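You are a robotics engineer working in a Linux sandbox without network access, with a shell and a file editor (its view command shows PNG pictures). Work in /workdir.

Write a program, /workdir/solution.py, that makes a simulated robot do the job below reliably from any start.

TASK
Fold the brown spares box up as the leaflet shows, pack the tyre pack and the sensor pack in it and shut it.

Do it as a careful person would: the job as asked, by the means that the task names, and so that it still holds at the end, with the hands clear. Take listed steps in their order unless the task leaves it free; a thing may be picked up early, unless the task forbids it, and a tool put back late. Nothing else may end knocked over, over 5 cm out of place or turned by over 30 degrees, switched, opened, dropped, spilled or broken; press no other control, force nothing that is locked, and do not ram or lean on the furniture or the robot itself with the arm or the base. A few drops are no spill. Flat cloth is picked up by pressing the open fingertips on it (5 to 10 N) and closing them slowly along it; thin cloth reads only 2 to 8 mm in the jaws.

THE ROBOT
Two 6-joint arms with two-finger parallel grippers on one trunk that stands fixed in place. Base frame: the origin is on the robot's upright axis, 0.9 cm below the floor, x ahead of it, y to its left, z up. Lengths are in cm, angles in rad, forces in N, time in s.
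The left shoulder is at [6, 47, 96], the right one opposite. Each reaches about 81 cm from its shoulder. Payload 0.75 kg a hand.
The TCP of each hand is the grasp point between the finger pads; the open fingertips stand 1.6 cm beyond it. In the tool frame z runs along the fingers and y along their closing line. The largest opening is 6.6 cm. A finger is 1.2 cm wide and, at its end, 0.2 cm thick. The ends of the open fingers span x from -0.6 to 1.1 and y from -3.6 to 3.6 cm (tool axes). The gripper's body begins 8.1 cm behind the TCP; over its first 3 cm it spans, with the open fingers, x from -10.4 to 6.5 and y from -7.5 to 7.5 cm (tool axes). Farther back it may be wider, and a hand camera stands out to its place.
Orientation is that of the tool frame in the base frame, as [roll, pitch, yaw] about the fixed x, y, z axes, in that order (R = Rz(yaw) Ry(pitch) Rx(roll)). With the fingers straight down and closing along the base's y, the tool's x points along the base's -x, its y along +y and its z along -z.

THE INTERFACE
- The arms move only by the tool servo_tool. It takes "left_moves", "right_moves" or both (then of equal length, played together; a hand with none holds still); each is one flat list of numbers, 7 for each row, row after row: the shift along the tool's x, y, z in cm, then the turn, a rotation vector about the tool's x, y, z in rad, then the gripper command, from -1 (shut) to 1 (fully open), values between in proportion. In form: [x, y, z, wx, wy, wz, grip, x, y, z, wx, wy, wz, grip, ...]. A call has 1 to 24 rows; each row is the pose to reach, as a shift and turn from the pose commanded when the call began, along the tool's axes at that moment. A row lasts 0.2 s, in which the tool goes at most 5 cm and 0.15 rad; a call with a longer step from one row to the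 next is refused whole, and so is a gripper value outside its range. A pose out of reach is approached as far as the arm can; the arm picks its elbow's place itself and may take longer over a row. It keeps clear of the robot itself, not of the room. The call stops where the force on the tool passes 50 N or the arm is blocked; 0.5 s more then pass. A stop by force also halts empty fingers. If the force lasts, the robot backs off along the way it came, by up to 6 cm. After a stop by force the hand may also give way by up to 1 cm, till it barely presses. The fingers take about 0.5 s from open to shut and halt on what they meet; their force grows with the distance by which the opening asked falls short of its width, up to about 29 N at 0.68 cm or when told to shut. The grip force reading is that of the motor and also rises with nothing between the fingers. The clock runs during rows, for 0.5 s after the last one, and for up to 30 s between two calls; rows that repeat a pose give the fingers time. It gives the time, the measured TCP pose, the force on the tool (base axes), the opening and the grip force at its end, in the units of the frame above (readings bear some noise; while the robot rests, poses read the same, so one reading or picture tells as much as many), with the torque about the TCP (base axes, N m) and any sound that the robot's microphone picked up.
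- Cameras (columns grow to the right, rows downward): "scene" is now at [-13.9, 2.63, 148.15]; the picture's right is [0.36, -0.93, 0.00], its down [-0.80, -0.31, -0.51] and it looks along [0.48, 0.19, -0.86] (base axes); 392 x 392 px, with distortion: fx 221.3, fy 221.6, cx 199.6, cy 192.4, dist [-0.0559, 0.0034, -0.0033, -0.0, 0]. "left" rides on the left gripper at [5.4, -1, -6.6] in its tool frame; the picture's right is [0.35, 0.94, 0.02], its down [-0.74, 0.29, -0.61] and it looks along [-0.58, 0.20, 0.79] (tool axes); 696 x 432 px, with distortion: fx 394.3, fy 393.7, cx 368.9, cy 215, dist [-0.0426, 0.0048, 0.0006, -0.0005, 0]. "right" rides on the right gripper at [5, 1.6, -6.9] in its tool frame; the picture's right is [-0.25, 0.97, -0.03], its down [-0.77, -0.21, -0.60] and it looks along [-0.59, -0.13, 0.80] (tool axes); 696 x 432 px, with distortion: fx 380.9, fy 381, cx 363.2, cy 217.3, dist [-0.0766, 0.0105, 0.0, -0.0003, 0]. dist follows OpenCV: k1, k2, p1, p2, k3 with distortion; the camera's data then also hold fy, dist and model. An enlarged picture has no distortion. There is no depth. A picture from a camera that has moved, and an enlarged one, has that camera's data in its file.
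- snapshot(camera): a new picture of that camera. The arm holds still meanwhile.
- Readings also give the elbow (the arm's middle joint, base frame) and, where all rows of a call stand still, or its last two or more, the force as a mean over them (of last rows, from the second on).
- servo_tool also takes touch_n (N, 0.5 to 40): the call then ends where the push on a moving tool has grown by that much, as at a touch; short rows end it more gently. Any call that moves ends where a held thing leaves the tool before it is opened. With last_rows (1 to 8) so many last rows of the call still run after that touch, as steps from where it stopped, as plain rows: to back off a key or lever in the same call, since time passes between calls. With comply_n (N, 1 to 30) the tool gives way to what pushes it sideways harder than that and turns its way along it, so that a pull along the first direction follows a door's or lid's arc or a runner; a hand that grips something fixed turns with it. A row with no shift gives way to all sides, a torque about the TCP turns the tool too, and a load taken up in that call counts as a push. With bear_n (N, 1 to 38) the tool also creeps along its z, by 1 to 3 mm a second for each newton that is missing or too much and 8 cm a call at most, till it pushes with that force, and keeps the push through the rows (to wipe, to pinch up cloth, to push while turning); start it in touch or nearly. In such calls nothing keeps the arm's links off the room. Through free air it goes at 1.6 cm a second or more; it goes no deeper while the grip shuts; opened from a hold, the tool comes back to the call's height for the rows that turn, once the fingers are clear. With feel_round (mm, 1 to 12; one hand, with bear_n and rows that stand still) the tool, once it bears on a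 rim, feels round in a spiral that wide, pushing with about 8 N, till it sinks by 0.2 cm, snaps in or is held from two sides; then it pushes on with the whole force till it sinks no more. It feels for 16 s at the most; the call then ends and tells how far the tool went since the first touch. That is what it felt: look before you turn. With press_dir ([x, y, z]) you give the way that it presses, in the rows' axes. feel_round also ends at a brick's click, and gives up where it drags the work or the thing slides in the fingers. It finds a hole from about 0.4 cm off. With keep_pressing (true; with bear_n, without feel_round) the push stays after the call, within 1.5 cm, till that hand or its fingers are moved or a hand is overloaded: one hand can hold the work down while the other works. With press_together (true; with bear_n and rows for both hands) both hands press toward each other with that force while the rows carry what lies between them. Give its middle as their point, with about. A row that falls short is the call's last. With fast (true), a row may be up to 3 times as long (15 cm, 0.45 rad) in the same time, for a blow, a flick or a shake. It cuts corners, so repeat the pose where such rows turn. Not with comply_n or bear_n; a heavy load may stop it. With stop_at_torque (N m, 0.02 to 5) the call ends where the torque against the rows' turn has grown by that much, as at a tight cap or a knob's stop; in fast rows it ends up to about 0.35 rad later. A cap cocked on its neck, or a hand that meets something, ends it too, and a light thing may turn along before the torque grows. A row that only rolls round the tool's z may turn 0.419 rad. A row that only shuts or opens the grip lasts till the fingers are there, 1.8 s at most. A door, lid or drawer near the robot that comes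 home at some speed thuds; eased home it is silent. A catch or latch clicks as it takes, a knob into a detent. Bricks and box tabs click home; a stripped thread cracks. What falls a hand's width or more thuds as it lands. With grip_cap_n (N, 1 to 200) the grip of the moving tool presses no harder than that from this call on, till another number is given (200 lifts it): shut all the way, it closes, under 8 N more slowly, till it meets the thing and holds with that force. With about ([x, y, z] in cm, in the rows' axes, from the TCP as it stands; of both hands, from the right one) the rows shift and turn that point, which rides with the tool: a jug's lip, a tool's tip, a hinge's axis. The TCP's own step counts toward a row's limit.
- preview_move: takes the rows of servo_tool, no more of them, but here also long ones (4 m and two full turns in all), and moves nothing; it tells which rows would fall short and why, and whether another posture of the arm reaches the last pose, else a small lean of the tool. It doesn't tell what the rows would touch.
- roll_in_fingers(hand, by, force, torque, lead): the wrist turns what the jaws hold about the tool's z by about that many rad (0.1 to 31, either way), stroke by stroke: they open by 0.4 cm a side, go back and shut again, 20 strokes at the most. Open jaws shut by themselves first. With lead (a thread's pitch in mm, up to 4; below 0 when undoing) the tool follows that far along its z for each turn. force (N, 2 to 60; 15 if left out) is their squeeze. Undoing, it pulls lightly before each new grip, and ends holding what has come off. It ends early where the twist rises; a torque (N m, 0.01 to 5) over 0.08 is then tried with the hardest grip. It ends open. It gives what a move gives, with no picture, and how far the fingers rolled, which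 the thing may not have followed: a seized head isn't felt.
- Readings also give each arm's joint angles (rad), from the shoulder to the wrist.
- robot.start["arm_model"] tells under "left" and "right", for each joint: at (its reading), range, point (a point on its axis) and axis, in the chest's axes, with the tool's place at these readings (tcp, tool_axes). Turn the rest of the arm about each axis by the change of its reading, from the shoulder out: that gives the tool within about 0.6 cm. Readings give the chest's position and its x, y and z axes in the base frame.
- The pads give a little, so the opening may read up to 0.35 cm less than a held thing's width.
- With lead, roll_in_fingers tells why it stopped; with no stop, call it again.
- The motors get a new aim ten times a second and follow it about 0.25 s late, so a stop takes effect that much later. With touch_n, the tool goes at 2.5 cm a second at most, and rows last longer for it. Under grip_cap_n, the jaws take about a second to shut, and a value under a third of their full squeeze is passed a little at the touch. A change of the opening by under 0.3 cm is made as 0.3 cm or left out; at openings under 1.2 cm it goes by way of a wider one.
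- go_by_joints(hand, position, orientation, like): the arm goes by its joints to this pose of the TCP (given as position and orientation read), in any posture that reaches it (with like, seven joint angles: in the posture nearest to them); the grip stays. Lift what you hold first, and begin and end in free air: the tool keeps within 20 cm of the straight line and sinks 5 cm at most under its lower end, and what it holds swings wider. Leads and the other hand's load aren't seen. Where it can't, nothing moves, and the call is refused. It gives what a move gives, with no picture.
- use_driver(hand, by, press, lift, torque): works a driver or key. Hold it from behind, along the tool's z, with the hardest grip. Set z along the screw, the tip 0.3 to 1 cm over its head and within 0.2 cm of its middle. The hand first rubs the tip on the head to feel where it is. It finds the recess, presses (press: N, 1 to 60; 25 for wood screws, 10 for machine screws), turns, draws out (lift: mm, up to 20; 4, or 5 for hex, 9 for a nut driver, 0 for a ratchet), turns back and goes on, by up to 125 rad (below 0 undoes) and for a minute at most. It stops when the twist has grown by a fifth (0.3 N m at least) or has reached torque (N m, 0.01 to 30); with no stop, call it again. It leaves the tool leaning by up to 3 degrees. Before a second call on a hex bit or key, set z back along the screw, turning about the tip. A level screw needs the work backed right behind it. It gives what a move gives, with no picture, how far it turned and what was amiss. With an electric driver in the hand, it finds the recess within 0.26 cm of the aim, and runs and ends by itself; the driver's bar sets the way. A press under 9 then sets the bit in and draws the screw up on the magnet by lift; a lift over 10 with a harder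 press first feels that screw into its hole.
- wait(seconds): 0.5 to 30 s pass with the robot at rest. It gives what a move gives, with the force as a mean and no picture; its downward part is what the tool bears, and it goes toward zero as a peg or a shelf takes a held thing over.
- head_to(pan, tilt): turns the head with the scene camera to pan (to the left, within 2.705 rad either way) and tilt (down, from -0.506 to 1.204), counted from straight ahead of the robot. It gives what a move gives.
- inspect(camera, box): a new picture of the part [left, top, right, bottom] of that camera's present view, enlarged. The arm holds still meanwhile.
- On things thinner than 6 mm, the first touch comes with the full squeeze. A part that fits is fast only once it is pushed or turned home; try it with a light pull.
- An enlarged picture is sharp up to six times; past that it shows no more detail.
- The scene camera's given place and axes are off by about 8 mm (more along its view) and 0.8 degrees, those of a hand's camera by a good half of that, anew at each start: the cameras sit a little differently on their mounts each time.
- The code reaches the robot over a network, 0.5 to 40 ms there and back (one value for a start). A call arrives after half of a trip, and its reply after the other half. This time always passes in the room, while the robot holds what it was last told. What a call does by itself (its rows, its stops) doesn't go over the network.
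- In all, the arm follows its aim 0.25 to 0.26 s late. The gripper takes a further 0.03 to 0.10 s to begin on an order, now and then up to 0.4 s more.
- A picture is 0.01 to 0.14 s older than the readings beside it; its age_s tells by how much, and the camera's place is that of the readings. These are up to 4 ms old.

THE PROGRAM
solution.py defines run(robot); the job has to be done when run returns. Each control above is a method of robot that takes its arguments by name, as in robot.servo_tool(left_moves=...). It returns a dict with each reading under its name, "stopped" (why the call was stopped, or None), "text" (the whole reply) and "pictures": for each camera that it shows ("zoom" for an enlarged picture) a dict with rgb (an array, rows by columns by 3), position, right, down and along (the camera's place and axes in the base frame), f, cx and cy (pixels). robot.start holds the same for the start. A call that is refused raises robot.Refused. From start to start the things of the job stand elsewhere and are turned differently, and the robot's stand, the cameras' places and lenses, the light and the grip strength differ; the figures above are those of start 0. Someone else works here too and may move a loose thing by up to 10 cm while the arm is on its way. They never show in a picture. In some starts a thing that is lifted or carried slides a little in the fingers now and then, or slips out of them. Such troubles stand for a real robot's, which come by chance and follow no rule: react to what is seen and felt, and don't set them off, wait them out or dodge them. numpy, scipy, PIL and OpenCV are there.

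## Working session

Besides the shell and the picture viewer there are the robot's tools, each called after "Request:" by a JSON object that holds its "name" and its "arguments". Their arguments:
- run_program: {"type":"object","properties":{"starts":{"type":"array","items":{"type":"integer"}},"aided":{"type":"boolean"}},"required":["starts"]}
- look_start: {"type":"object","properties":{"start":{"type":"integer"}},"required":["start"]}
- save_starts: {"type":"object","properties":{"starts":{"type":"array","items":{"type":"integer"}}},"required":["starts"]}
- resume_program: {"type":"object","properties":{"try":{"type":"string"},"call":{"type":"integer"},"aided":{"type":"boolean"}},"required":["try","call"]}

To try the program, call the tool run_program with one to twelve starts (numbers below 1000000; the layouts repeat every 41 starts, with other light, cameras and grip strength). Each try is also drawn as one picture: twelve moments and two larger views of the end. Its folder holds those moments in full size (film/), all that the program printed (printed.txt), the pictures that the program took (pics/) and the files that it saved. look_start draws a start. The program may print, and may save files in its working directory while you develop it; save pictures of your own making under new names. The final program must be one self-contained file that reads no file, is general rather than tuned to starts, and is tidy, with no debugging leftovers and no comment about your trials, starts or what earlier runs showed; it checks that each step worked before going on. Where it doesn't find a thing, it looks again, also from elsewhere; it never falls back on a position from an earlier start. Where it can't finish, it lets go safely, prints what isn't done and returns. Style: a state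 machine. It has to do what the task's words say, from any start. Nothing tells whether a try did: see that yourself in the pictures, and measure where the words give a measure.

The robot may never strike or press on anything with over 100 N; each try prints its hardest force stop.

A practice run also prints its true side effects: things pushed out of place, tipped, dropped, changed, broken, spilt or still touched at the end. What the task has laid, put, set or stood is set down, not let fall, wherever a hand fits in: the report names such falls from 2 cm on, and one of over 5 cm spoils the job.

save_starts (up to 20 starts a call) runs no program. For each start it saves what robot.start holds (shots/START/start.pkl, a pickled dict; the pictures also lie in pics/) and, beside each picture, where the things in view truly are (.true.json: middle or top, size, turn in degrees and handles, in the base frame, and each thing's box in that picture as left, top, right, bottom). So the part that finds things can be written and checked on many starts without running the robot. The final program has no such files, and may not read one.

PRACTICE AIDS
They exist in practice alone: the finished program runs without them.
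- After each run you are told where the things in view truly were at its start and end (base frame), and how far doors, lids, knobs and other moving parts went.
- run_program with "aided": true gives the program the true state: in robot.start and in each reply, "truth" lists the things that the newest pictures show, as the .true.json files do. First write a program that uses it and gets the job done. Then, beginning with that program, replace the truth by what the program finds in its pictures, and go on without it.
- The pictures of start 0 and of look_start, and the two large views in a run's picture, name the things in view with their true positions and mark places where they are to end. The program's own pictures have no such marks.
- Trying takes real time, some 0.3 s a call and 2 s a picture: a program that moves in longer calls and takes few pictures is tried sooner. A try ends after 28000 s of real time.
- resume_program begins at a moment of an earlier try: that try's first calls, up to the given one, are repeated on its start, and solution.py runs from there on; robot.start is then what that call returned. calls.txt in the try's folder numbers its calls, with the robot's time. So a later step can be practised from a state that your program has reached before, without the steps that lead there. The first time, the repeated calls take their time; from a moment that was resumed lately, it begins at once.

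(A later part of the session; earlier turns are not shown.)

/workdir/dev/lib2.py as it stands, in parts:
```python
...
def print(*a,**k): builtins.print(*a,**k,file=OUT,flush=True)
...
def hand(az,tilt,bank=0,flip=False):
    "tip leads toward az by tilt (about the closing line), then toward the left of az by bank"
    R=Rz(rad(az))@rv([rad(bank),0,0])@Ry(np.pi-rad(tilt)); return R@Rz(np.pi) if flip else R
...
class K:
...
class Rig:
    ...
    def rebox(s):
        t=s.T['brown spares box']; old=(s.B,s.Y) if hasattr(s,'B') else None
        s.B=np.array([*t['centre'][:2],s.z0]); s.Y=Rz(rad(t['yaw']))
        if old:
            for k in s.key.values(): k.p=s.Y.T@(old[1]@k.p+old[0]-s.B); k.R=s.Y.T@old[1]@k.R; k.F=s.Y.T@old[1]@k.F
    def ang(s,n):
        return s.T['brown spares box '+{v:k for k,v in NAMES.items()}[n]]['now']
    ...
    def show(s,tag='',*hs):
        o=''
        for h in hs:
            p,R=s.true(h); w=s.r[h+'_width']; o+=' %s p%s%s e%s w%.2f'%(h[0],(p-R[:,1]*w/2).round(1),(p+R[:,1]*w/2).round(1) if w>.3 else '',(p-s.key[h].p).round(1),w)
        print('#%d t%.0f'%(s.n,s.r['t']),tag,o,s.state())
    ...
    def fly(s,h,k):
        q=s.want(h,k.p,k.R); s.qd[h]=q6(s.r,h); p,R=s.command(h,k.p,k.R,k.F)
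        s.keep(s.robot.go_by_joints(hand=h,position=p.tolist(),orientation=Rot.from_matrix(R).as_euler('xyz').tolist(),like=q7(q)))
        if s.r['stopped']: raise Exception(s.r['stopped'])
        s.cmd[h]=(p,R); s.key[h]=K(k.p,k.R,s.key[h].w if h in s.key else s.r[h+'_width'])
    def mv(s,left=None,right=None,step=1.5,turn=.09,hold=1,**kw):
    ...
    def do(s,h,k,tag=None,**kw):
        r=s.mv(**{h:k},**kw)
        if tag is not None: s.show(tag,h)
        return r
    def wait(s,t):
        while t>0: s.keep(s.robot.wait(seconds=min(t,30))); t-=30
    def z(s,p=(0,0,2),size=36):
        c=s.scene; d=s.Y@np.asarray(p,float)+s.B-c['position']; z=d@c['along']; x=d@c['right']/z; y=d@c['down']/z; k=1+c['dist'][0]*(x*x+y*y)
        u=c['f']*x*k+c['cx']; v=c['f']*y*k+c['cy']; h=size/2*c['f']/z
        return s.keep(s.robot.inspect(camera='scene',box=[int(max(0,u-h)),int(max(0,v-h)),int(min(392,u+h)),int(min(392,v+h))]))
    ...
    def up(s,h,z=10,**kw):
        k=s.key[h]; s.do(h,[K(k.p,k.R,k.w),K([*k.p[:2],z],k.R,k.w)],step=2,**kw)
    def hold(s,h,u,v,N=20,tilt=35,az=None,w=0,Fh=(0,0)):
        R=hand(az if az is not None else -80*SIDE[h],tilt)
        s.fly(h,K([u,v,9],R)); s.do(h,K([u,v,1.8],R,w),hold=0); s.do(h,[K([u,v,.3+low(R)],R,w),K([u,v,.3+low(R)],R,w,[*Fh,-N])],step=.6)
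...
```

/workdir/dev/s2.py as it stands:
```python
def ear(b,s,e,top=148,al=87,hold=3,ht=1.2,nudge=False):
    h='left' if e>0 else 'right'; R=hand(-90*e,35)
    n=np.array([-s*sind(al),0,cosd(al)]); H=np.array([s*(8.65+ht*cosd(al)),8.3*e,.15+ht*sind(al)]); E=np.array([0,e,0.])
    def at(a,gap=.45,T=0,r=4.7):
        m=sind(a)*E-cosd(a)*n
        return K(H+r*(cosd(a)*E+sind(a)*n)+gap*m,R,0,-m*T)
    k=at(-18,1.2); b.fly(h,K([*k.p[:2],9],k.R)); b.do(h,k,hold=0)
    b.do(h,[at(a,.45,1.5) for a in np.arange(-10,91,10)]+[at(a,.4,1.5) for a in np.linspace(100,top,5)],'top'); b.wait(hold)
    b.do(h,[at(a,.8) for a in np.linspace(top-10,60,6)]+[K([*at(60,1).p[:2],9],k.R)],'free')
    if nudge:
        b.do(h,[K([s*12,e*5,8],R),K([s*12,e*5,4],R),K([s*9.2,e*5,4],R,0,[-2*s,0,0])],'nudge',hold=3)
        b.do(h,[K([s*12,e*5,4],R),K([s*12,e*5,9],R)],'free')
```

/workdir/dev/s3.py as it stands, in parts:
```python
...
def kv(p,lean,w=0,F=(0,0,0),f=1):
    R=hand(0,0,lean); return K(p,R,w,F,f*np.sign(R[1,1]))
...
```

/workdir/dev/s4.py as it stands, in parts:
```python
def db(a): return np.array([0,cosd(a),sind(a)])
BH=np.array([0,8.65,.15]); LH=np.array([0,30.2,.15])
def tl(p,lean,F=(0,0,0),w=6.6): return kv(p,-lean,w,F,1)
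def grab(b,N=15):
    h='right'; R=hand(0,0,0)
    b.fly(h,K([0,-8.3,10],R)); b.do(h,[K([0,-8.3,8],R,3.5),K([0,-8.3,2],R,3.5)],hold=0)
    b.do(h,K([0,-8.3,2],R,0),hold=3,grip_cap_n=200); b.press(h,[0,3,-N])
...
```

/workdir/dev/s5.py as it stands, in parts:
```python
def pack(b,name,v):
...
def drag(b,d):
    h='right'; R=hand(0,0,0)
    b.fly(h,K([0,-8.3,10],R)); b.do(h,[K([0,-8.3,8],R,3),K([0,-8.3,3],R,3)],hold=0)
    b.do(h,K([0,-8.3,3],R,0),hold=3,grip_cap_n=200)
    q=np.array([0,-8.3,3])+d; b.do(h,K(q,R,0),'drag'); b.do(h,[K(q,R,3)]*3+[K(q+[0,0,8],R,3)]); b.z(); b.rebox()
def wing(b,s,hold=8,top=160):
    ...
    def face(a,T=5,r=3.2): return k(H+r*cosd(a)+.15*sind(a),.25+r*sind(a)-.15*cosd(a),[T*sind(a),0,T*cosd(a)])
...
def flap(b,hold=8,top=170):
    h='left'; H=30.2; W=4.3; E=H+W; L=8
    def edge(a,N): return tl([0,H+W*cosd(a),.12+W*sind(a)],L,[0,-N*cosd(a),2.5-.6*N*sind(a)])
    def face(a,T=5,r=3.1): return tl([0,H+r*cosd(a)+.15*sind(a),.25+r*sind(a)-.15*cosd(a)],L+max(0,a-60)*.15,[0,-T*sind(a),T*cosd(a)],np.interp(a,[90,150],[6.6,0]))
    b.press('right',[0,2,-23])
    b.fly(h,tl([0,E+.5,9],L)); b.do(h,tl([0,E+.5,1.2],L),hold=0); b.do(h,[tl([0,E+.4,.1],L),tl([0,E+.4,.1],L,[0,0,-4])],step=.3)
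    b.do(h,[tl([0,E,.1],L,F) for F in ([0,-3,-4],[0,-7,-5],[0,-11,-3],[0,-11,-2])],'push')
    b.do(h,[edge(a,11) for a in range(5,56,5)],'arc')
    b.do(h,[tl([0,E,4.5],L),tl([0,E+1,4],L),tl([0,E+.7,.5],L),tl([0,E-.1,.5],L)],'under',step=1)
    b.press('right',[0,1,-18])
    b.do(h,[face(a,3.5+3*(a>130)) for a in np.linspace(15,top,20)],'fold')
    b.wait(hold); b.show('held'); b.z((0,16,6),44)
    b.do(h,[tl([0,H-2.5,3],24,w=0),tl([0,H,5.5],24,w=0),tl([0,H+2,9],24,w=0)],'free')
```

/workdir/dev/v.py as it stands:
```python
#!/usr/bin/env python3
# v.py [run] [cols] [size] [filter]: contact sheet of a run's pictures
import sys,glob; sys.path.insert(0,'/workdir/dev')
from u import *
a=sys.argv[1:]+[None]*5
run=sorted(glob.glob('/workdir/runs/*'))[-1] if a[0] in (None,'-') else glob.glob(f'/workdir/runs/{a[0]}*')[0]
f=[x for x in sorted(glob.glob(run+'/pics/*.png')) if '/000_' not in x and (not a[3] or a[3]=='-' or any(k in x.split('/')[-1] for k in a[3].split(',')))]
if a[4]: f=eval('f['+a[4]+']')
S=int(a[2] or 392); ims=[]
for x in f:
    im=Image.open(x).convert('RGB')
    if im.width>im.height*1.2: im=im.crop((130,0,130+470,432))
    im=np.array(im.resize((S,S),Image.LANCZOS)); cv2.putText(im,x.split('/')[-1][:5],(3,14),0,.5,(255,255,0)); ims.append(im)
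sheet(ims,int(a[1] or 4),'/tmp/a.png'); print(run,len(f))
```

Request:
{"name": "resume_program", "arguments": {"try": "044_start18", "call": 210, "aided": true}}

```text
start 18: the program ran to its end; ended at 481 s after 20 calls; force stops 0; side effects: spares box front is still touched; spares box inner is still touched; picture: runs/048_start18/film.png
truly, at the start (base frame, cm): brown spares box middle [39.9, 3.4, 74.7], turned 6.0 degrees; tyre pack middle [34.4, -36.0, 75.5], turned -93.0 degrees; brown spares box inside top [39.8, 3.5, 74.9], turned 6.0 degrees; sensor pack middle [40.4, -24.4, 75.4], turned 104.0 degrees; brown spares box back wall middle [38.7, 14.6, 74.7], turned to -0.0 degrees (shut 90.0, open 0.0); brown spares box left side middle [28.6, 2.2, 74.7], turned to 0.0 degrees (shut 90.0, open 0.0); brown spares box left back ear middle [27.5, 13.4, 74.7], turned to 0.0 degrees (shut 90.0, open 0.0); brown spares box right side middle [51.1, 4.5, 74.7], turned to -0.0 degrees (shut 90.0, open 0.0); brown spares box front wall middle [41.0, -7.9, 74.7], turned to -0.0 degrees (shut 90.0, open 0.0); brown spares box left front ear middle [29.8, -9.0, 74.7], turned to -0.0 degrees (shut 90.0, open 0.0); brown spares box right back ear middle [49.9, 15.7, 74.7], turned to 0.0 degrees (shut 90.0, open 0.0); brown spares box lid middle [37.6, 25.4, 74.7], turned to 0.0 degrees (shut 90.0, open 0.0); brown spares box left lid wing middle [27.4, 24.7, 74.7], turned to 0.0 degrees (shut 90.0, open 0.0); brown spares box wall top middle [41.3, -10.9, 74.7], turned to -0.0 degrees (shut 90.0, open 0.0); brown spares box inner wall middle [41.6, -13.8, 74.7], turned to -0.0 degrees (shut 90.0, open 0.0); brown spares box right front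 ear middle [52.2, -6.7, 74.7], turned to -0.0 degrees (shut 90.0, open 0.0)
truly, at the end (base frame, cm): brown spares box middle [39.8, -14.8, 74.7], turned 7.0 degrees; tyre pack middle [36.8, -15.2, 75.8], turned -83.0 degrees; brown spares box inside top [39.8, -14.6, 74.9], turned 7.0 degrees; sensor pack middle [43.4, -16.3, 75.7], turned 100.0 degrees; brown spares box inner wall middle [40.8, -22.7, 77.5], turned to 96.9 degrees (shut 90.0, open 0.0); brown spares box front wall middle [40.9, -23.4, 77.4], turned to 89.9 degrees (shut 90.0, open 0.0); brown spares box wall top middle [40.8, -23.0, 80.1], turned to 83.6 degrees (shut 90.0, open 0.0); brown spares box left lid wing middle [29.0, 5.7, 79.4], turned to 91.4 degrees (shut 90.0, open 0.0); brown spares box left back ear middle [33.0, -6.9, 77.4], turned to 82.5 degrees (shut 90.0, open 0.0); brown spares box right side middle [48.4, -13.7, 77.4], turned to 88.9 degrees (shut 90.0, open 0.0); brown spares box left side middle [31.2, -15.8, 77.4], turned to 88.9 degrees (shut 90.0, open 0.0); brown spares box lid middle [37.1, 6.9, 77.3], turned to 5.9 degrees (shut 90.0, open 0.0); brown spares box back wall middle [38.4, -3.5, 75.1], turned to 7.7 degrees (shut 90.0, open 0.0); brown spares box lid flap middle [36.2, 13.8, 81.2], turned to 102.6 degrees (shut 90.0, open 0.0); brown spares box right back ear middle [44.5, -5.3, 77.4], turned to 80.6 degrees (shut 90.0, open 0.0); brown spares box right lid wing middle [44.8, 7.7, 79.4], turned to 102.6 degrees (shut 90.0, open 0.0)
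truly, parts that move: brown spares box back wall turns from 90 (shut) to 0 (open) degrees: -0 at the start, -0 to 32.3 on the way, 7.7 at the end; brown spares box left side turns from 90 (shut) to 0 (open) degrees: 0 at the start, 0 to 89.7 on the way, 88.9 at the end; brown spares box left back ear turns from 90 (shut) to 0 (open) degrees: 0 at the start, 0 to 83.5 on the way, 82.5 at the end; brown spares box right side turns from 90 (shut) to 0 (open) degrees: -0 at the start, -0 to 89.4 on the way, 88.9 at the end; brown spares box front wall turns from 90 (shut) to 0 (open) degrees: -0 at the start, -0 to 89.9 on the way, 89.9 at the end; brown spares box left front ear turns from 90 (shut) to 0 (open) degrees: -0 at the start, -0 to -0 on the way, -0 at the end; brown spares box right back ear turns from 90 (shut) to 0 (open) degrees: 0 at the start, 0 to 83.6 on the way, 80.6 at the end; brown spares box lid turns from 90 (shut) to 0 (open) degrees: 0 at the start, 0 to 23.7 on the way, 5.9 at the end
```

```bash
cd /workdir; dev/o2 | tail -n +3; dev/v.py - 5 360 zoom 1:
```

```text
#10 t464 lift  l p[-8.3 14.8  8.1] e[-0.1  1.  -0.7] w0.20 BW=24 LID=24 RW=103 LW=93 FL=103 |box [0.  0.  0.5] 0 2
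#12 t470 lower  l p[-8.4 17.4  4.7] e[-0.2  0.1 -0.4] w0.20 BW=12 LID=8 RW=103 LW=91 FL=103 |box [-0.  -0.1  0.1] 0 0
#13 t473 free  l p[-9.4 19.1 13.9][-7.  19.1 13.8] e[-0.1  0.1 -0.1] w2.48 BW=8 LID=6 RW=103 LW=91 FL=103 |box [-0.  -0.1  0.1] 0 0
  MSG ["left hand out of reach, approached as far as the arm can: row 11 (row 11: the arm would meet the robot's body; short by 2.5 cm and 0.122 rad)"]
#14 t476 side  l p[-13.3  18.1   5.6] e[-2.3  0.4  4.9] w0.00 BW=8 LID=6 RW=103 LW=91 FL=103 |box [-0.  -0.1  0.1] 0 0
#15 t477 6  l p[-11.2  17.    5.7] e[-3.  -0.5  5.1] w0.00 BW=8 LID=6 RW=103 LW=91 FL=103 |box [-0.  -0.1  0.1] 0 0
  MSG ["left hand out of reach, approached as far as the arm can: row 1 (row 1: the arm would meet the robot's body; short by 0.3 cm and 0.052 rad)"]
#16 t478 12  l p[-10.4  16.8   6.2] e[-2.9 -0.5  4.7] w0.00 BW=8 LID=6 RW=103 LW=91 FL=103 |box [-0.  -0.1  0.1] 0 0
  MSG ["left hand out of reach, approached as far as the arm can: row 2 (row 2: the arm would meet the robot's body; short by 0.4 cm and 0.07 rad)"]
#17 t478 20  l p[-10.4  16.2   7.1] e[-3.4 -0.9  4.3] w0.00 BW=8 LID=6 RW=103 LW=91 FL=103 |box [-0.  -0.1  0.1] 0 0
  MSG ["left hand out of reach, approached as far as the arm can: row 1 (row 1: the arm would meet the robot's body; short by 0.7 cm and 0.087 rad)"]
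#18 t479 30  l p[-10.4  16.2   7.1] e[-3.9 -0.3  2.9] w0.00 BW=8 LID=6 RW=103 LW=91 FL=103 |box [-0.  -0.1  0.1] 0 0
  MSG ["left hand out of reach, approached as far as the arm can: row 1 (row 1: the arm would meet the robot's body; short by 1.1 cm and 0.122 rad)"]
#19 t480 45  l p[-10.4  16.2   7.1] e[-4.4  1.   1. ] w0.00 BW=8 LID=6 RW=103 LW=91 FL=103 |box [-0.  -0.1  0.1] 0 0
#20 t481 60  l p[-8.7 14.3  7.3] e[-3.2  0.9 -0.3] w0.00 BW=8 LID=6 RW=103 LW=91 FL=103 |box [-0.  -0.1  0.1] 0 0
Traceback (most recent call last):
  File "solution.py", line 208, in run
    try: main(robot)
         ~~~~^^^^^^^
  File "solution.py", line 355, in main
    grab(b,10); raise_lid(b); shut(b)
                ~~~~~~~~~^^^
  File "solution.py", line 338, in raise_lid
    b.do(h,K(lp(a,0,3.5,-.4,u),hand(az,t),0,1.5*db(a+90)),str(a),turn=.13)
    ~~~~^^^^^^^^^^^^^^^^^^^^^^^^^^^^^^^^^^^^^^^^^^^^^^^^^^^^^^^^^^^^^^^^^^
Exception: limit left [-5.5  12.01  8.22] [ 1.1   0.72  2.03 -2.95  1.    3.06]
Traceback (most recent call last):
  File "/workdir/dev/v.py", line 14, in <module>
    sheet(ims,int(a[1] or 4),'/tmp/a.png'); print(run,len(f))
    ~~~~~^^^^^^^^^^^^^^^^^^^^^^^^^^^^^^^^^
  File "/workdir/dev/u.py", line 23, in sheet
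    w=max(i.width for i in ims);h=max(i.height for i in ims)
ValueError: max() iterable argument is empty
```

View /tmp/a.png

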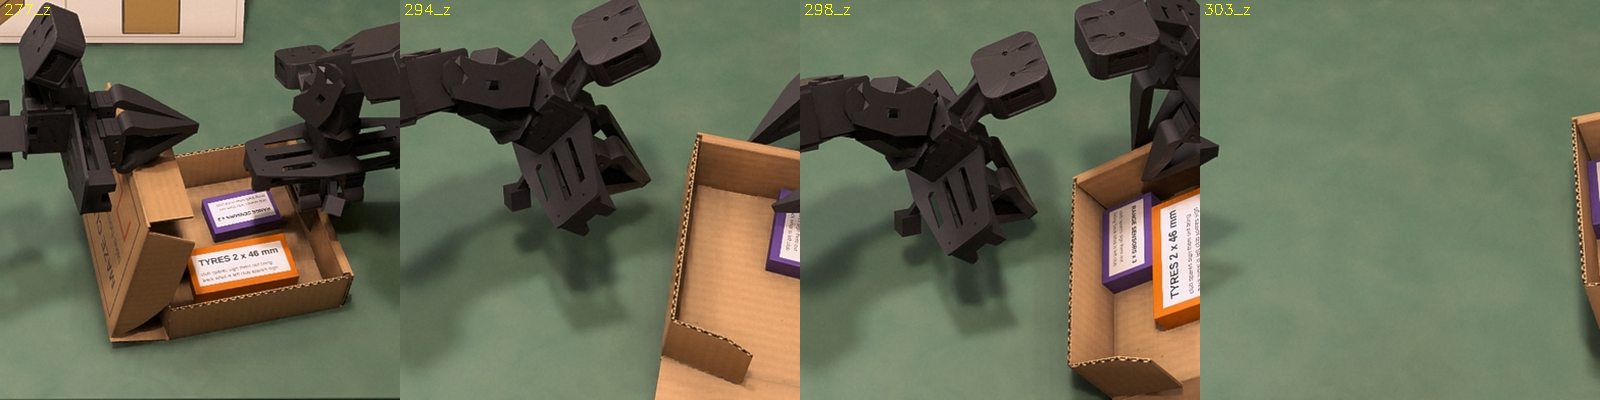

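```bash
cd /workdir/dev; cat > s6.py <<'E'
def lp(a,L,l,d=0,u=0): return BH+5.3*db(a)+l*db(a+L)+d*db(a+L+90)+[u,0,0]
def raise_lid(b):
    h='left'
    def at(a,w,back=0,T=0):
        R=hand(-90,44-a); return K(lp(a,0,10,1.8,-8.1)-back*R[:,2],R,w,T*(db(a)+db(a+90)))
    b.fly(h,at(0,4,8)); b.do(h,[at(0,4,6),at(0,4)],'in'); b.do(h,at(0,0),'grip',hold=3)
    b.do(h,[at(a,0,0,1) for a in np.linspace(6,48,8)],'lift',step=2); b.wait(3)
    b.do(h,[at(a,0) for a in np.linspace(42,20,4)],'lower',step=2)
    b.do(h,[at(20,2.5)]*3+[at(20,2.5,5)],'free')
    b.do(h,[K([0,36,14],hand(-90,40)),K([0,33,1.2],hand(-90,46)),K([0,27,1.2],hand(-90,46))],'under',step=2.5)
    b.do(h,[K(lp(a,0,l,-.4),hand(-90,t)) for a,l,t in ((9,12,54),(16,10,64),(24,8,75),(34,7,85),(46,6,88),(56,6,88),(66,6,85),(76,6,80),(86,6,80),(96,6,80))],'up',step=2,turn=.12)
    assert b.ang('BW')>65
    b.do(h,K(lp(90,20,6,-.4),hand(-90,80)),'up'); b.wait(10); b.z((0,3,8),36)
    b.do(h,[K(lp(a,0,6,-.4),hand(-90,t)) for a,t in ((90,84),(76,84),(62,88),(48,88))],'back',step=2,turn=.12)
    k=b.key['right']; b.do('right',[K(k.p,k.R,0),K(k.p,k.R,3),K(k.p,k.R,3),K([0,-8.3,7],k.R,3),K([0,-13,7],hand(90,45),0),K([0,-11,4.3],hand(90,65),6),K([0,-9,4.3],hand(90,65),6)],'stop',turn=.13,step=2.5); b.z((0,3,8),36)
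def shut(b):
    h='left'; l=6
    b.do(h,[K(lp(a,L,l,-.4),hand(-90,t)) for a,L,t in ((55,8,88),(65,10,86),(75,13,84),(85,16,80))],'up',step=2,turn=.12)
    def on(L,a=90): return K(lp(a,L,l+.2+L/90,-.3),hand(-90,np.interp(L,[0,50,90],[80,70,46])))
    for L in (20,30,40,50,60,68,72,76,80,85,90):
        b.do(h,on(L),str(L)); assert b.ang('BW')>70
    b.z((0,3,4),30); b.wait(5)
    b.do('right',[K([0,-11,5],hand(90,60),0),K([0,-10,9],hand(90,50),0),K([0,-6.8,8],hand(90,50),0),K([0,-6.8,5.8],hand(90,50),0),K([0,-6.8,5.8],hand(90,50),0,[0,0,-8])],'front')
    b.z((0,3,4),30); b.do('right',[K([0,-7,9],hand(90,50),0),K([0,-15,9],hand(90,50),0)])
    k=b.key[h]; b.do(h,[K(k.p+[0,1,3],k.R),K(k.p+[0,17,9],hand(-90,80))],'off'); b.wait(3); b.z((0,3,4),30); b.show('end')
E
cat > r.py <<'E'
def main(robot):
    b=Rig(robot); b.fly('left',K([0,20,13],hand(-60,10))); b.fly('right',K([0,-8.3,11],hand(0,0))); b.z((0,-20,0),50)
    b.hold('right',0,-3,15,30)
    ear(b,-1,1,154); ear(b,1,1,154); b.up('right'); b.fly('left',K([0,25,13],hand(-60,10))); print(b.ang('LBE'),b.ang('RBE'))
    pack(b,'sensor pack',3.4); pack(b,'tyre pack',-2.9); drag(b,[-2,-12,0])
    b.hold('right',0,16,20,32)
    wing(b,-1,8,157); wing(b,1,8,150);  flap(b); b.up('right'); b.z((0,16,6),44); b.rebox()
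    grab(b,10); raise_lid(b); shut(b)
E
./mk s2.py s3.py s4.py s5.py s6.py r.py
```

```text
(no output)
```

Request:
{"name": "resume_program", "arguments": {"try": "038_start18", "call": 135, "aided": true}}

```text
start 18: the program ran to its end; ended at 328 s after 19 calls; force stops 0; side effects: none; picture: runs/049_start18/film.png
truly, at the start (base frame, cm): brown spares box middle [39.9, 3.4, 74.7], turned 6.0 degrees; tyre pack middle [34.4, -36.0, 75.5], turned -93.0 degrees; brown spares box inside top [39.8, 3.5, 74.9], turned 6.0 degrees; sensor pack middle [40.4, -24.4, 75.4], turned 104.0 degrees; brown spares box back wall middle [38.7, 14.6, 74.7], turned to -0.0 degrees (shut 90.0, open 0.0); brown spares box left side middle [28.6, 2.2, 74.7], turned to 0.0 degrees (shut 90.0, open 0.0); brown spares box left back ear middle [27.5, 13.4, 74.7], turned to 0.0 degrees (shut 90.0, open 0.0); brown spares box right side middle [51.1, 4.5, 74.7], turned to -0.0 degrees (shut 90.0, open 0.0); brown spares box front wall middle [41.0, -7.9, 74.7], turned to -0.0 degrees (shut 90.0, open 0.0); brown spares box left front ear middle [29.8, -9.0, 74.7], turned to -0.0 degrees (shut 90.0, open 0.0); brown spares box right back ear middle [49.9, 15.7, 74.7], turned to 0.0 degrees (shut 90.0, open 0.0); brown spares box lid middle [37.6, 25.4, 74.7], turned to 0.0 degrees (shut 90.0, open 0.0); brown spares box left lid wing middle [27.4, 24.7, 74.7], turned to 0.0 degrees (shut 90.0, open 0.0); brown spares box wall top middle [41.3, -10.9, 74.7], turned to -0.0 degrees (shut 90.0, open 0.0); brown spares box inner wall middle [41.6, -13.8, 74.7], turned to -0.0 degrees (shut 90.0, open 0.0); brown spares box right front ear middle [52.2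, -6.7, 74.7], turned to -0.0 degrees (shut 90.0, open 0.0)
truly, at the end (base frame, cm): brown spares box middle [40.2, 3.1, 74.7], turned 6.0 degrees; tyre pack middle [34.4, -36.0, 75.5], turned -93.0 degrees; brown spares box inside top [40.1, 3.3, 74.9], turned 6.0 degrees; sensor pack middle [40.4, -24.4, 75.4], turned 104.0 degrees; brown spares box wall top middle [41.0, -5.2, 80.0], turned to 95.0 degrees (shut 90.0, open 0.0); brown spares box inner wall middle [41.0, -4.9, 77.3], turned to 85.4 degrees (shut 90.0, open 0.0); brown spares box front wall middle [41.1, -5.6, 77.4], turned to 89.5 degrees (shut 90.0, open 0.0); brown spares box left front ear middle [35.3, -5.8, 77.4], turned to 89.6 degrees (shut 90.0, open 0.0); brown spares box right front ear middle [46.7, -4.6, 77.4], turned to 89.6 degrees (shut 90.0, open 0.0); brown spares box left side middle [31.6, 2.2, 77.4], turned to 89.8 degrees (shut 90.0, open 0.0); brown spares box right side middle [48.8, 4.0, 77.4], turned to 89.8 degrees (shut 90.0, open 0.0); brown spares box lid middle [37.9, 25.1, 74.7], turned to 0.0 degrees (shut 90.0, open 0.0); brown spares box right back ear middle [45.1, 11.5, 77.4], turned to 98.0 degrees (shut 90.0, open 0.0); brown spares box left back ear middle [33.6, 10.4, 77.4], turned to 96.4 degrees (shut 90.0, open 0.0); brown spares box lid flap middle [36.8, 35.4, 74.7], turned to 0.0 degrees (shut 90.0, open 0.0); brown spares box left lid wing middle [27.6, 24.4, 74.7], turned to 0.0 degrees (shut 90.0, open 0.0)
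truly, parts that move: brown spares box back wall turns from 90 (shut) to 0 (open) degrees: -0 at the start, -0.1 to -0 on the way, -0 at the end; brown spares box left side turns from 90 (shut) to 0 (open) degrees: 0 at the start, 0 to 89.8 on the way, 89.8 at the end; brown spares box left back ear turns from 90 (shut) to 0 (open) degrees: 0 at the start, 0 to 96.4 on the way, 96.4 at the end; brown spares box right side turns from 90 (shut) to 0 (open) degrees: -0 at the start, -0 to 89.8 on the way, 89.8 at the end; brown spares box front wall turns from 90 (shut) to 0 (open) degrees: -0 at the start, -0 to 89.6 on the way, 89.5 at the end; brown spares box left front ear turns from 90 (shut) to 0 (open) degrees: -0 at the start, -0 to 89.6 on the way, 89.6 at the end; brown spares box right back ear turns from 90 (shut) to 0 (open) degrees: 0 at the start, 0 to 98 on the way, 98 at the end; brown spares box lid turns from 90 (shut) to 0 (open) degrees: 0 at the start, 0 to 0 on the way, 0 at the end
```

```bash
cd /workdir; dev/o2 | grep -v -E ' (grip|in|out|edge|under|fold) '; dev/v.py - 5 360 zoom 3:
```

```text
#10 t305 top  l p[-6.4  4.4  1.5] e[-0.1  0.2  0. ] w0.00 |box [0.  0.  0.1] 0 0
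#12 t311 free  l p[-5.1 11.7  9. ] e[ 0.1  0.2 -0. ] w0.00 |box [0.  0.  0.1] 0 0
#15 t318 top  l p[6.4 4.4 1.7] e[0.1 0.2 0.2] w0.00 |box [0.  0.  0.1] 0 0
#17 t324 free  l p[ 5.  11.5  8.8] e[-0.1 -0.1 -0.2] w0.00 |box [0.  0.  0.1] 0 0
Traceback (most recent call last):
KeyError: 'brown spares box left back ear'
Traceback (most recent call last):
  File "/workdir/dev/v.py", line 14, in <module>
    sheet(ims,int(a[1] or 4),'/tmp/a.png'); print(run,len(f))
    ~~~~~^^^^^^^^^^^^^^^^^^^^^^^^^^^^^^^^^
  File "/workdir/dev/u.py", line 23, in sheet
    w=max(i.width for i in ims);h=max(i.height for i in ims)
ValueError: max() iterable argument is empty
```

View /tmp/a.png

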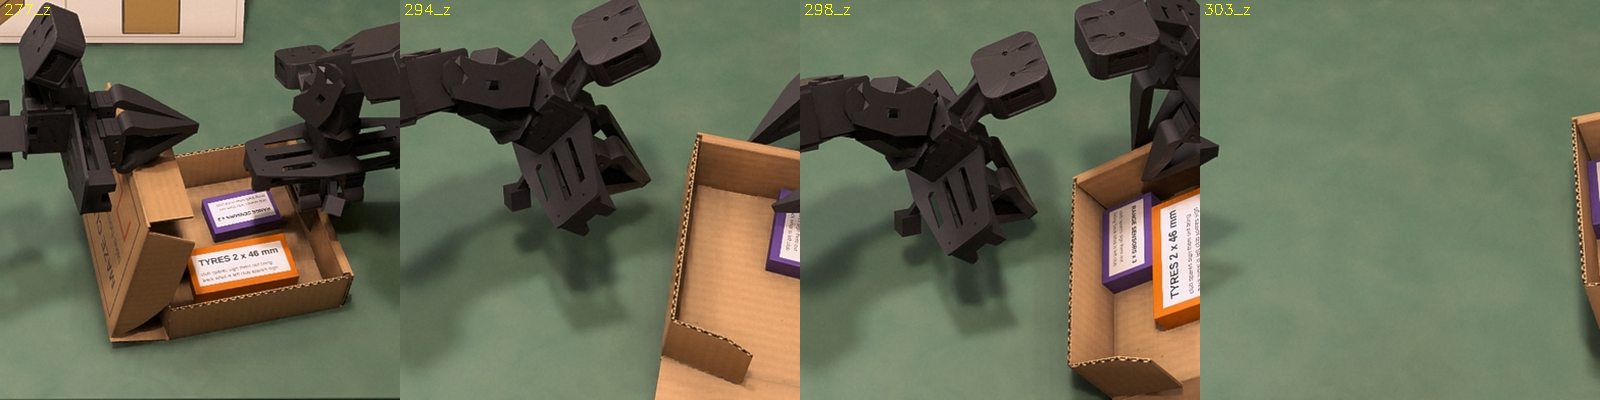

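```bash
cd /workdir/dev; sed -i "s/; print(b.ang('LBE'),b.ang('RBE'))//; s/1,154)/1,147)/g; s/b.hold('right',0,-3,15,30)/b.hold('right',0,-2.5,15,24)/" r.py; ./mk s2.py s3.py s4.py s5.py s6.py r.py
```

```text
(no output)
```

Request:
{"name": "resume_program", "arguments": {"try": "038_start18", "call": 135, "aided": true}}

```text
start 18: the program ran to its end; ended at 559 s after 124 calls; force stops 0; side effects: none; picture: runs/050_start18/film.png
truly, at the start (base frame, cm): brown spares box middle [39.9, 3.4, 74.7], turned 6.0 degrees; tyre pack middle [34.4, -36.0, 75.5], turned -93.0 degrees; brown spares box inside top [39.8, 3.5, 74.9], turned 6.0 degrees; sensor pack middle [40.4, -24.4, 75.4], turned 104.0 degrees; brown spares box back wall middle [38.7, 14.6, 74.7], turned to -0.0 degrees (shut 90.0, open 0.0); brown spares box left side middle [28.6, 2.2, 74.7], turned to 0.0 degrees (shut 90.0, open 0.0); brown spares box left back ear middle [27.5, 13.4, 74.7], turned to 0.0 degrees (shut 90.0, open 0.0); brown spares box right side middle [51.1, 4.5, 74.7], turned to -0.0 degrees (shut 90.0, open 0.0); brown spares box front wall middle [41.0, -7.9, 74.7], turned to -0.0 degrees (shut 90.0, open 0.0); brown spares box left front ear middle [29.8, -9.0, 74.7], turned to -0.0 degrees (shut 90.0, open 0.0); brown spares box right back ear middle [49.9, 15.7, 74.7], turned to 0.0 degrees (shut 90.0, open 0.0); brown spares box lid middle [37.6, 25.4, 74.7], turned to 0.0 degrees (shut 90.0, open 0.0); brown spares box left lid wing middle [27.4, 24.7, 74.7], turned to 0.0 degrees (shut 90.0, open 0.0); brown spares box wall top middle [41.3, -10.9, 74.7], turned to -0.0 degrees (shut 90.0, open 0.0); brown spares box inner wall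 middle [41.6, -13.8, 74.7], turned to -0.0 degrees (shut 90.0, open 0.0); brown spares box right front ear middle [52.2, -6.7, 74.7], turned to -0.0 degrees (shut 90.0, open 0.0)
truly, at the end (base frame, cm): brown spares box middle [39.4, -9.0, 74.7], turned 7.0 degrees; tyre pack middle [36.3, -9.3, 75.8], turned -83.0 degrees; brown spares box inside top [39.4, -8.8, 74.9], turned 7.0 degrees; sensor pack middle [43.1, -10.7, 75.7], turned 99.0 degrees; brown spares box wall top middle [40.4, -17.3, 80.0], turned to 85.1 degrees (shut 90.0, open 0.0); brown spares box front wall middle [40.5, -17.6, 77.4], turned to 89.5 degrees (shut 90.0, open 0.0); brown spares box inner wall middle [40.4, -16.9, 77.5], turned to 94.1 degrees (shut 90.0, open 0.0); brown spares box right front ear middle [46.1, -16.6, 77.4], turned to 89.6 degrees (shut 90.0, open 0.0); brown spares box lid flap middle [39.9, -13.2, 88.3], turned to 102.2 degrees (shut 90.0, open 0.0); brown spares box left front ear middle [34.7, -18.0, 77.4], turned to 89.6 degrees (shut 90.0, open 0.0); brown spares box back wall middle [38.3, 0.0, 77.4], turned to 81.9 degrees (shut 90.0, open 0.0); brown spares box lid middle [39.0, -5.9, 85.1], turned to 58.8 degrees (shut 90.0, open 0.0); brown spares box left back ear middle [32.7, -1.4, 77.4], turned to 89.3 degrees (shut 90.0, open 0.0); brown spares box right back ear middle [44.0, 0.0, 77.4], turned to 89.1 degrees (shut 90.0, open 0.0); brown spares box right lid wing middle [47.2, -6.5, 83.7], turned to 93.3 degrees (shut 90.0, open 0.0); brown spares box left lid wing middle [31.1, -8.5, 83.7], turned to 91.0 degrees (shut 90.0, open 0.0)
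truly, parts that move: brown spares box back wall turns from 90 (shut) to 0 (open) degrees: -0 at the start, -0.4 to 90.6 on the way, 81.9 at the end; brown spares box left side turns from 90 (shut) to 0 (open) degrees: 0 at the start, 0 to 89.7 on the way, 89.6 at the end; brown spares box left back ear turns from 90 (shut) to 0 (open) degrees: 0 at the start, 0 to 93.3 on the way, 89.3 at the end; brown spares box right side turns from 90 (shut) to 0 (open) degrees: -0 at the start, -0 to 89.5 on the way, 89.5 at the end; brown spares box front wall turns from 90 (shut) to 0 (open) degrees: -0 at the start, -0 to 90.5 on the way, 89.5 at the end; brown spares box left front ear turns from 90 (shut) to 0 (open) degrees: -0 at the start, -0 to 90 on the way, 89.6 at the end; brown spares box right back ear turns from 90 (shut) to 0 (open) degrees: 0 at the start, 0 to 93.9 on the way, 89.1 at the end; brown spares box lid turns from 90 (shut) to 0 (open) degrees: 0 at the start, -1.2 to 91.4 on the way, 58.8 at the end
```

```bash
cd /workdir; dev/o2 | grep -v -E ' (grip|in|out|edge|under|fold) '; dev/v.py - 5 360 zoom 3: 2>&1 | tail -1
```

```text
#10 t305 top  l p[-6.   4.6  1.5] e[-0.2 -0.  -0. ] w0.00 |box [0.  0.  0.1] 0 0
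#12 t311 free  l p[-5.1 11.6  9.1] e[0.  0.1 0.1] w0.00 |box [0.  0.  0.1] 0 0
#15 t318 top  l p[6.  4.7 1.7] e[0.2 0.1 0.2] w0.00 |box [0.  0.  0.1] 0 0
#17 t325 free  l p[ 5.1 11.5  8.9] e[-0.  -0.1 -0.1] w0.00 |box [0.  0.  0.1] 0 0
#43 t374 drag  r p[ -1.9 -20.4   3.2][ -1.9 -19.6   3.2] e[0.1 0.3 0.2] w0.82 |box [ -2.3 -11.7   0.1] 1 0
#53 t390 push  l p[-12.5  24.6   0.3][-6.  24.7  0.8] e[ 0.1  0.1 -0.1] w6.60 |box [0.  0.  0.1] 0 0
#54 t392 arc  l p[-11.   24.7   3.8][-4.4 24.7  4.3] e[-0.3  0.2 -0.2] w6.60 LW=51 |box [0.  0.  0.1] 0 0
#58 t409 held  LW=159 |box [0.  0.  0.1] 0 0
#59 t412 free  l p[-12.   24.4   9.3][-5.4 24.4  9.8] e[ 0.  -0.1  0. ] w6.60 LW=94 |box [0.  0.  0.1] 0 0
#64 t420 push  l p[ 6.1 24.7  0.9][12.7 24.6  0.4] e[ 0.1  0.2 -0. ] w6.60 LW=94 |box [0.  0.  0.1] 0 0
#65 t423 arc  l p[ 4.4 24.7  4.5][11.  24.7  4. ] e[ 0.2  0.2 -0. ] w6.60 RW=52 LW=94 |box [0.  0.  0.1] 0 0
#69 t440 held  RW=157 LW=94 |box [ 0.1 -0.   0.1] 1 0
#70 t443 free  l p[ 5.2 24.4  9.8][11.7 24.4  9.2] e[-0.3 -0.1 -0.1] w6.60 RW=93 LW=94 |box [ 0.1 -0.   0.1] 1 0
#75 t451 push  l p[-0.2 28.1  0.9][-0.2 34.7 -0. ] e[-0.2  0.2 -0.1] w6.60 RW=93 LW=94 |box [ 0.1 -0.   0.1] 1 0
#76 t454 arc  l p[-0.1 26.2  4.7][-0.1 32.7  3.8] e[-0.1  0.   0.1] w6.60 RW=93 LW=94 FL=56 |box [ 0.1 -0.1  0.1] 1 0
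#80 t471 held  RW=93 LW=94 FL=172 |box [ 0.1 -0.1  0.1] 1 0
#82 t473 free  l p[-0.  32.2  9. ] e[-0.  0.  0.] w0.00 RW=93 LW=94 FL=103 |box [ 0.1 -0.1  0.1] 1 0
#92 t492 lift  l p[-8.4 18.  12.5] e[-0.2  0.5 -0.2] w0.20 BW=38 LID=9 LW=92 FL=105 |box [-0.1  0.   0.4] 0 2
#94 t498 lower  l p[-8.4 22.3  7.1] e[-0.2 -0.1 -0. ] w0.17 BW=19 LID=1 LW=91 FL=103 |box [-0.1  0.1  0.2] 0 0
#95 t500 free  l p[-9.5 24.4 11.6][-7.  24.4 11.6] e[-0.1 -0.1 -0. ] w2.48 LID=-1 LW=91 FL=103 |box [-0.1  0.1  0.1] 0 0
#97 t507 up  l p[ 0.   8.1 11.6] e[0.  0.2 0.2] w0.00 BW=89 LID=7 RW=93 LW=91 FL=103 |box [-0.1  0.1  0.3] 0 1
#98 t508 up  l p[ 0.1  7.3 11.5] e[0.1 0.3 0.3] w0.00 BW=91 LID=14 RW=93 LW=91 FL=103 |box [-0.1  0.1  0.3] 0 1
#101 t521 back  l p[-0.  16.6  8.3] e[-0.   0.1  0. ] w0.00 BW=48 LID=1 RW=93 LW=91 FL=103 |box [-0.1  0.1  0.1] 0 0
#103 t528 stop  r p[ 3.1 -9.   4.3][-3.  -9.   4.3] e[ 0.1  0.  -0. ] w6.04 BW=48 LID=1 RW=93 LW=91 FL=103 |box [-0.1  0.1  0.1] 0 0
#105 t530 up  l p[ 0.1  8.4 11.3] e[ 0.1  0.1 -0.1] w0.00 BW=90 LID=4 RW=93 LW=91 FL=103 |box [-0.2  0.1  0.2] 0 0
#106 t531 20  l p[ 0.3  7.  11.5] e[ 0.3  0.2 -0.1] w0.00 BW=91 LID=16 RW=93 LW=91 FL=103 |box [0.  0.2 0.4] -1 2
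#107 t532 30  l p[ 0.4  5.8 11.4] e[0.4 0.2 0.1] w0.00 BW=91 LID=28 RW=93 LW=91 FL=103 |box [0.1 0.1 0.6] -1 3
#108 t533 40  l p[ 0.4  4.9 10.7] e[ 0.4  0.3 -0.1] w0.00 BW=91 LID=41 RW=93 LW=91 FL=103 |box [0.1 0.1 0.6] 0 3
#109 t534 50  l p[ 0.5  3.9 10. ] e[ 0.5  0.2 -0.1] w0.00 BW=91 LID=55 RW=93 LW=91 FL=103 |box [0.2 0.2 0.7] -1 4
#110 t535 60  l p[0.5 3.2 9.1] e[ 0.5  0.4 -0.1] w0.00 BW=91 LID=61 RW=93 LW=91 FL=103 |box [ 0.2 -0.1  0.1] 0 0
#111 t536 68  l p[0.5 2.7 8.4] e[0.5 0.3 0.1] w0.00 BW=91 LID=68 RW=93 LW=91 FL=103 |box [ 0.2 -0.1  0.1] 0 0
#112 t537 72  l p[0.4 2.4 8.1] e[0.4 0.3 0.2] w0.00 BW=91 LID=72 RW=93 LW=91 FL=102 |box [ 0.2 -0.1  0.1] 0 0
#113 t538 76  l p[0.5 2.3 7.7] e[0.5 0.4 0.2] w0.00 BW=91 LID=76 RW=93 LW=91 FL=102 |box [ 0.2 -0.1  0.1] 0 0
#114 t538 80  l p[0.5 2.1 7.2] e[0.5 0.4 0.2] w0.00 BW=91 LID=80 RW=93 LW=91 FL=102 |box [ 0.2 -0.1  0.1] 0 0
#115 t539 85  l p[0.5 1.8 6.6] e[0.5 0.2 0.2] w0.00 BW=91 LID=86 RW=93 LW=91 FL=102 |box [ 0.2 -0.1  0.1] 0 0
#116 t540 90  l p[0.  1.4 6.1] e[ 0.  -0.1  0.3] w0.00 BW=91 LID=90 RW=93 LW=91 FL=102 |box [ 0.2 -0.1  0.1] 0 0
#119 t549 front  r p[ 0.  -6.8  5.6] e[ 0.   0.  -0.2] w0.00 BW=90 LID=91 RW=93 LW=91 FL=102 |box [ 0.2 -0.1  0.1] 0 0
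#122 t555 off  l p[-0.1 18.5 14.5] e[-0.1  0.1 -0.2] w0.00 BW=82 LID=59 RW=93 LW=91 FL=102 |box [ 0.2 -0.2  0.1] -1 0
#124 t559 end  BW=82 LID=59 RW=93 LW=91 FL=102 |box [ 0.2 -0.2  0.1] -1 0
/workdir/runs/050_start18 6
```

View /tmp/a.png

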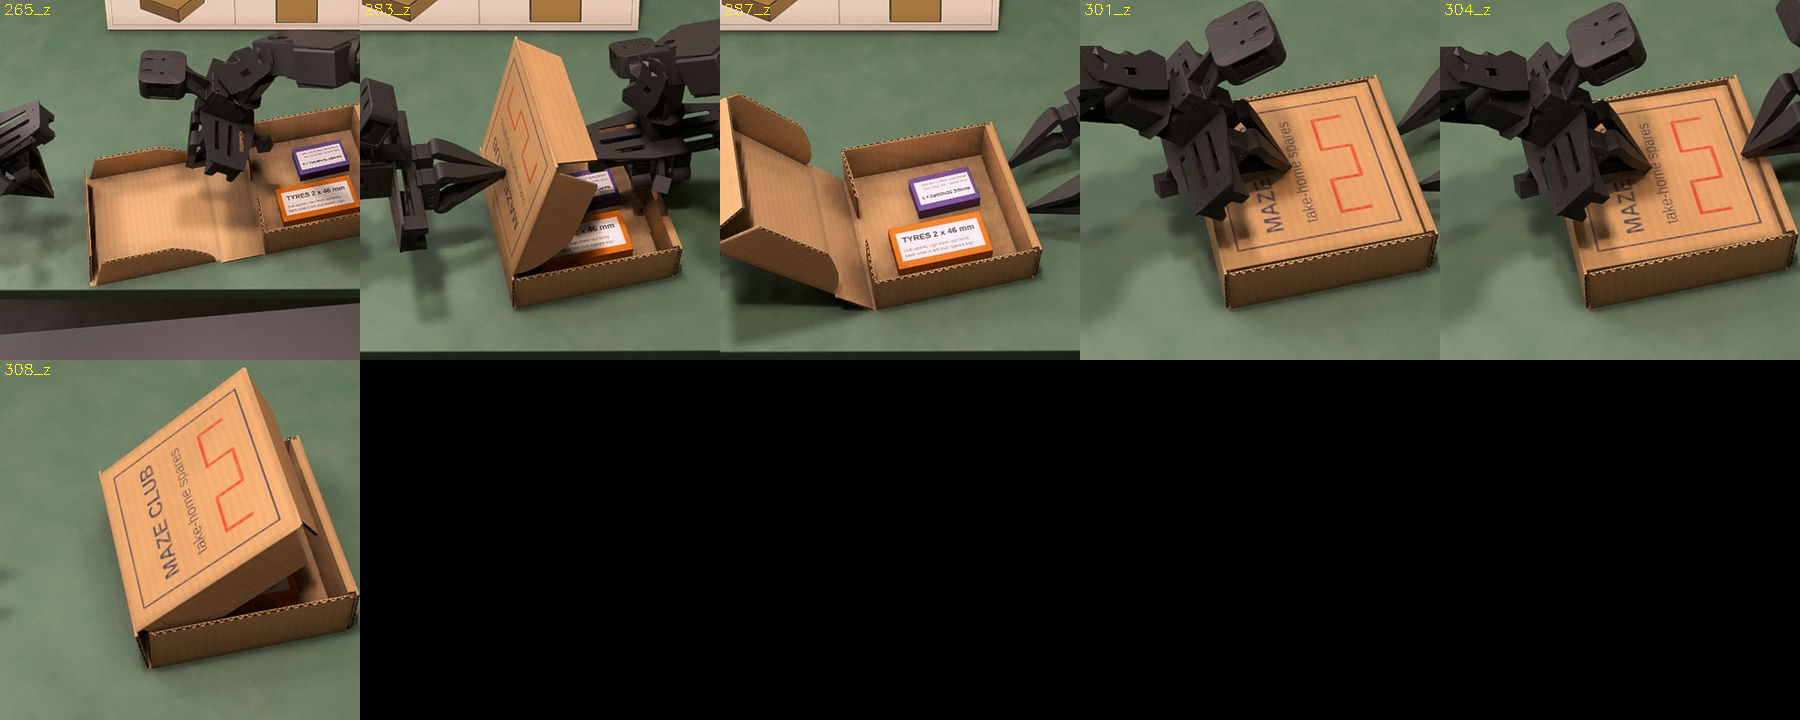

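```bash
cd /workdir; grep -n -E 'inspect|wait' runs/050_start18/calls.txt | tail -18; dev/o | grep -c MSG
```

```text
139:139 291.6 s inspect
146:146 308.2 s wait
151:151 321.7 s wait
180:180 376.5 s inspect
193:193 409.4 s wait
204:204 440.0 s wait
215:215 470.8 s wait
216:216 470.8 s inspect
219:219 475.7 s inspect
228:228 495.3 s wait
234:234 518.9 s wait
235:235 518.9 s inspect
239:239 527.5 s inspect
252:252 540.3 s inspect
253:253 545.8 s wait
255:255 549.0 s inspect
258:258 558.7 s wait
259:259 558.8 s inspect
0
```

```bash
cd /workdir/dev; python3 - <<'E'
s=open('s5.py').read()
s=s.replace("""b.do(h,[tl([0,H-2.5,3],24,w=0),tl([0,H,5.5],24,w=0),tl([0,H+2,9],24,w=0)],'free')""","""b.do(h,[face(a,1) for a in np.linspace(top,80,4)]+[tl([0,H+3.5,3.5],8),tl([0,H+3.5,9],8)],'free')""").replace("np.interp(a,[90,150],[6.6,0])","6.6").replace("L+max(0,a-60)*.15","L")
open('s5.py','w').write(s)
s=open('s6.py').read()
s=s[:s.index('def shut')]+'''def both(a,L,r=3.6,l=4.8,F=(0,-1,0)):
    T=BH+r*db(a)+.2*db(a-90); d=lp(a,L,l,-.25)-T
    return tl(T,np.degrees(np.arctan2(d[2],-d[1])),F,min(6.6,np.linalg.norm(d)))
def shut(b):
    h='left'; l=4.8
    def top(a,L,lean,w): return kv(lp(a,L,l,-.3),-lean,w,(0,0,0),-1)
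    b.do(h,[K([0,22,9.5],hand(-90,85)),tl([0,22,9],80,w=0)],'turn',turn=.13)
    b.do(h,[top(45,0,85,0),top(60,5,85,0),top(75,10,80,2),top(88,15,75,5)],'up',step=2,turn=.12)
    for L in (25,40,50,60,68):
        b.do(h,both(90,L,r=np.interp(L,[25,70],[2,3.6])),str(L)); assert b.ang('BW')>70
    def push(L,f,N): return K(lp(90,L,16.25)+3*db(90+L+f)+.25*db(L+f),hand(90,75),4,N*db(180+L+f))
    b.do('right',[K([0,-12,5],hand(90,70),4),K([0,-12,10],hand(90,75),4),push(68,55,0)],'meet')
    b.mv(right=[push(68,f,2) for f in (70,85,103)],left=[both(90,68,F=(0,-3,-2))]); b.show('in','left','right'); b.z((0,0,4),30)
    for L in (72,76,79):
        b.mv(right=push(L,102,2),left=both(90,L,F=(0,-3,-2.5))); b.show(str(L),'left','right')
    b.z((0,0,4),30)
    b.do('right',[K([0,-11,7.5],hand(90,70),4),K([0,-11,10],hand(90,50),4),K([0,-6,10],hand(90,50),4)],'over')
    b.do('right',[K([0,-6,5.8],hand(90,50),4),K([0,-6,5.8],hand(90,50),4,[0,0,-5])],'front'); b.wait(5); b.z((0,0,4),30)
    k=b.key[h]; b.do(h,[K(k.p+[0,1.5,1.5],k.R,k.w),K(k.p+[0,15,6],k.R,k.w)],'off')
    b.do('right',[K([0,-7,9],hand(90,50),4),K([0,-15,9],hand(90,50),4)],'off')
    b.wait(20); b.z((0,0,4),30); b.show('end')
'''
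open('s6.py','w').write(s)
E
cat > r.py <<'E'
def main(robot):
    b=Rig(robot); b.fly('left',K([0,30,13],hand(-60,10))); b.fly('right',K([0,17,9],hand(80,32)))
    b.hold('right',0,16,20,32)
    flap(b,.5,112); b.up('right'); b.z((0,16,6),44); b.rebox()
    grab(b,10); raise_lid(b); shut(b)
E
./mk s2.py s3.py s4.py s5.py s6.py r.py
```

```text
(no output)
```

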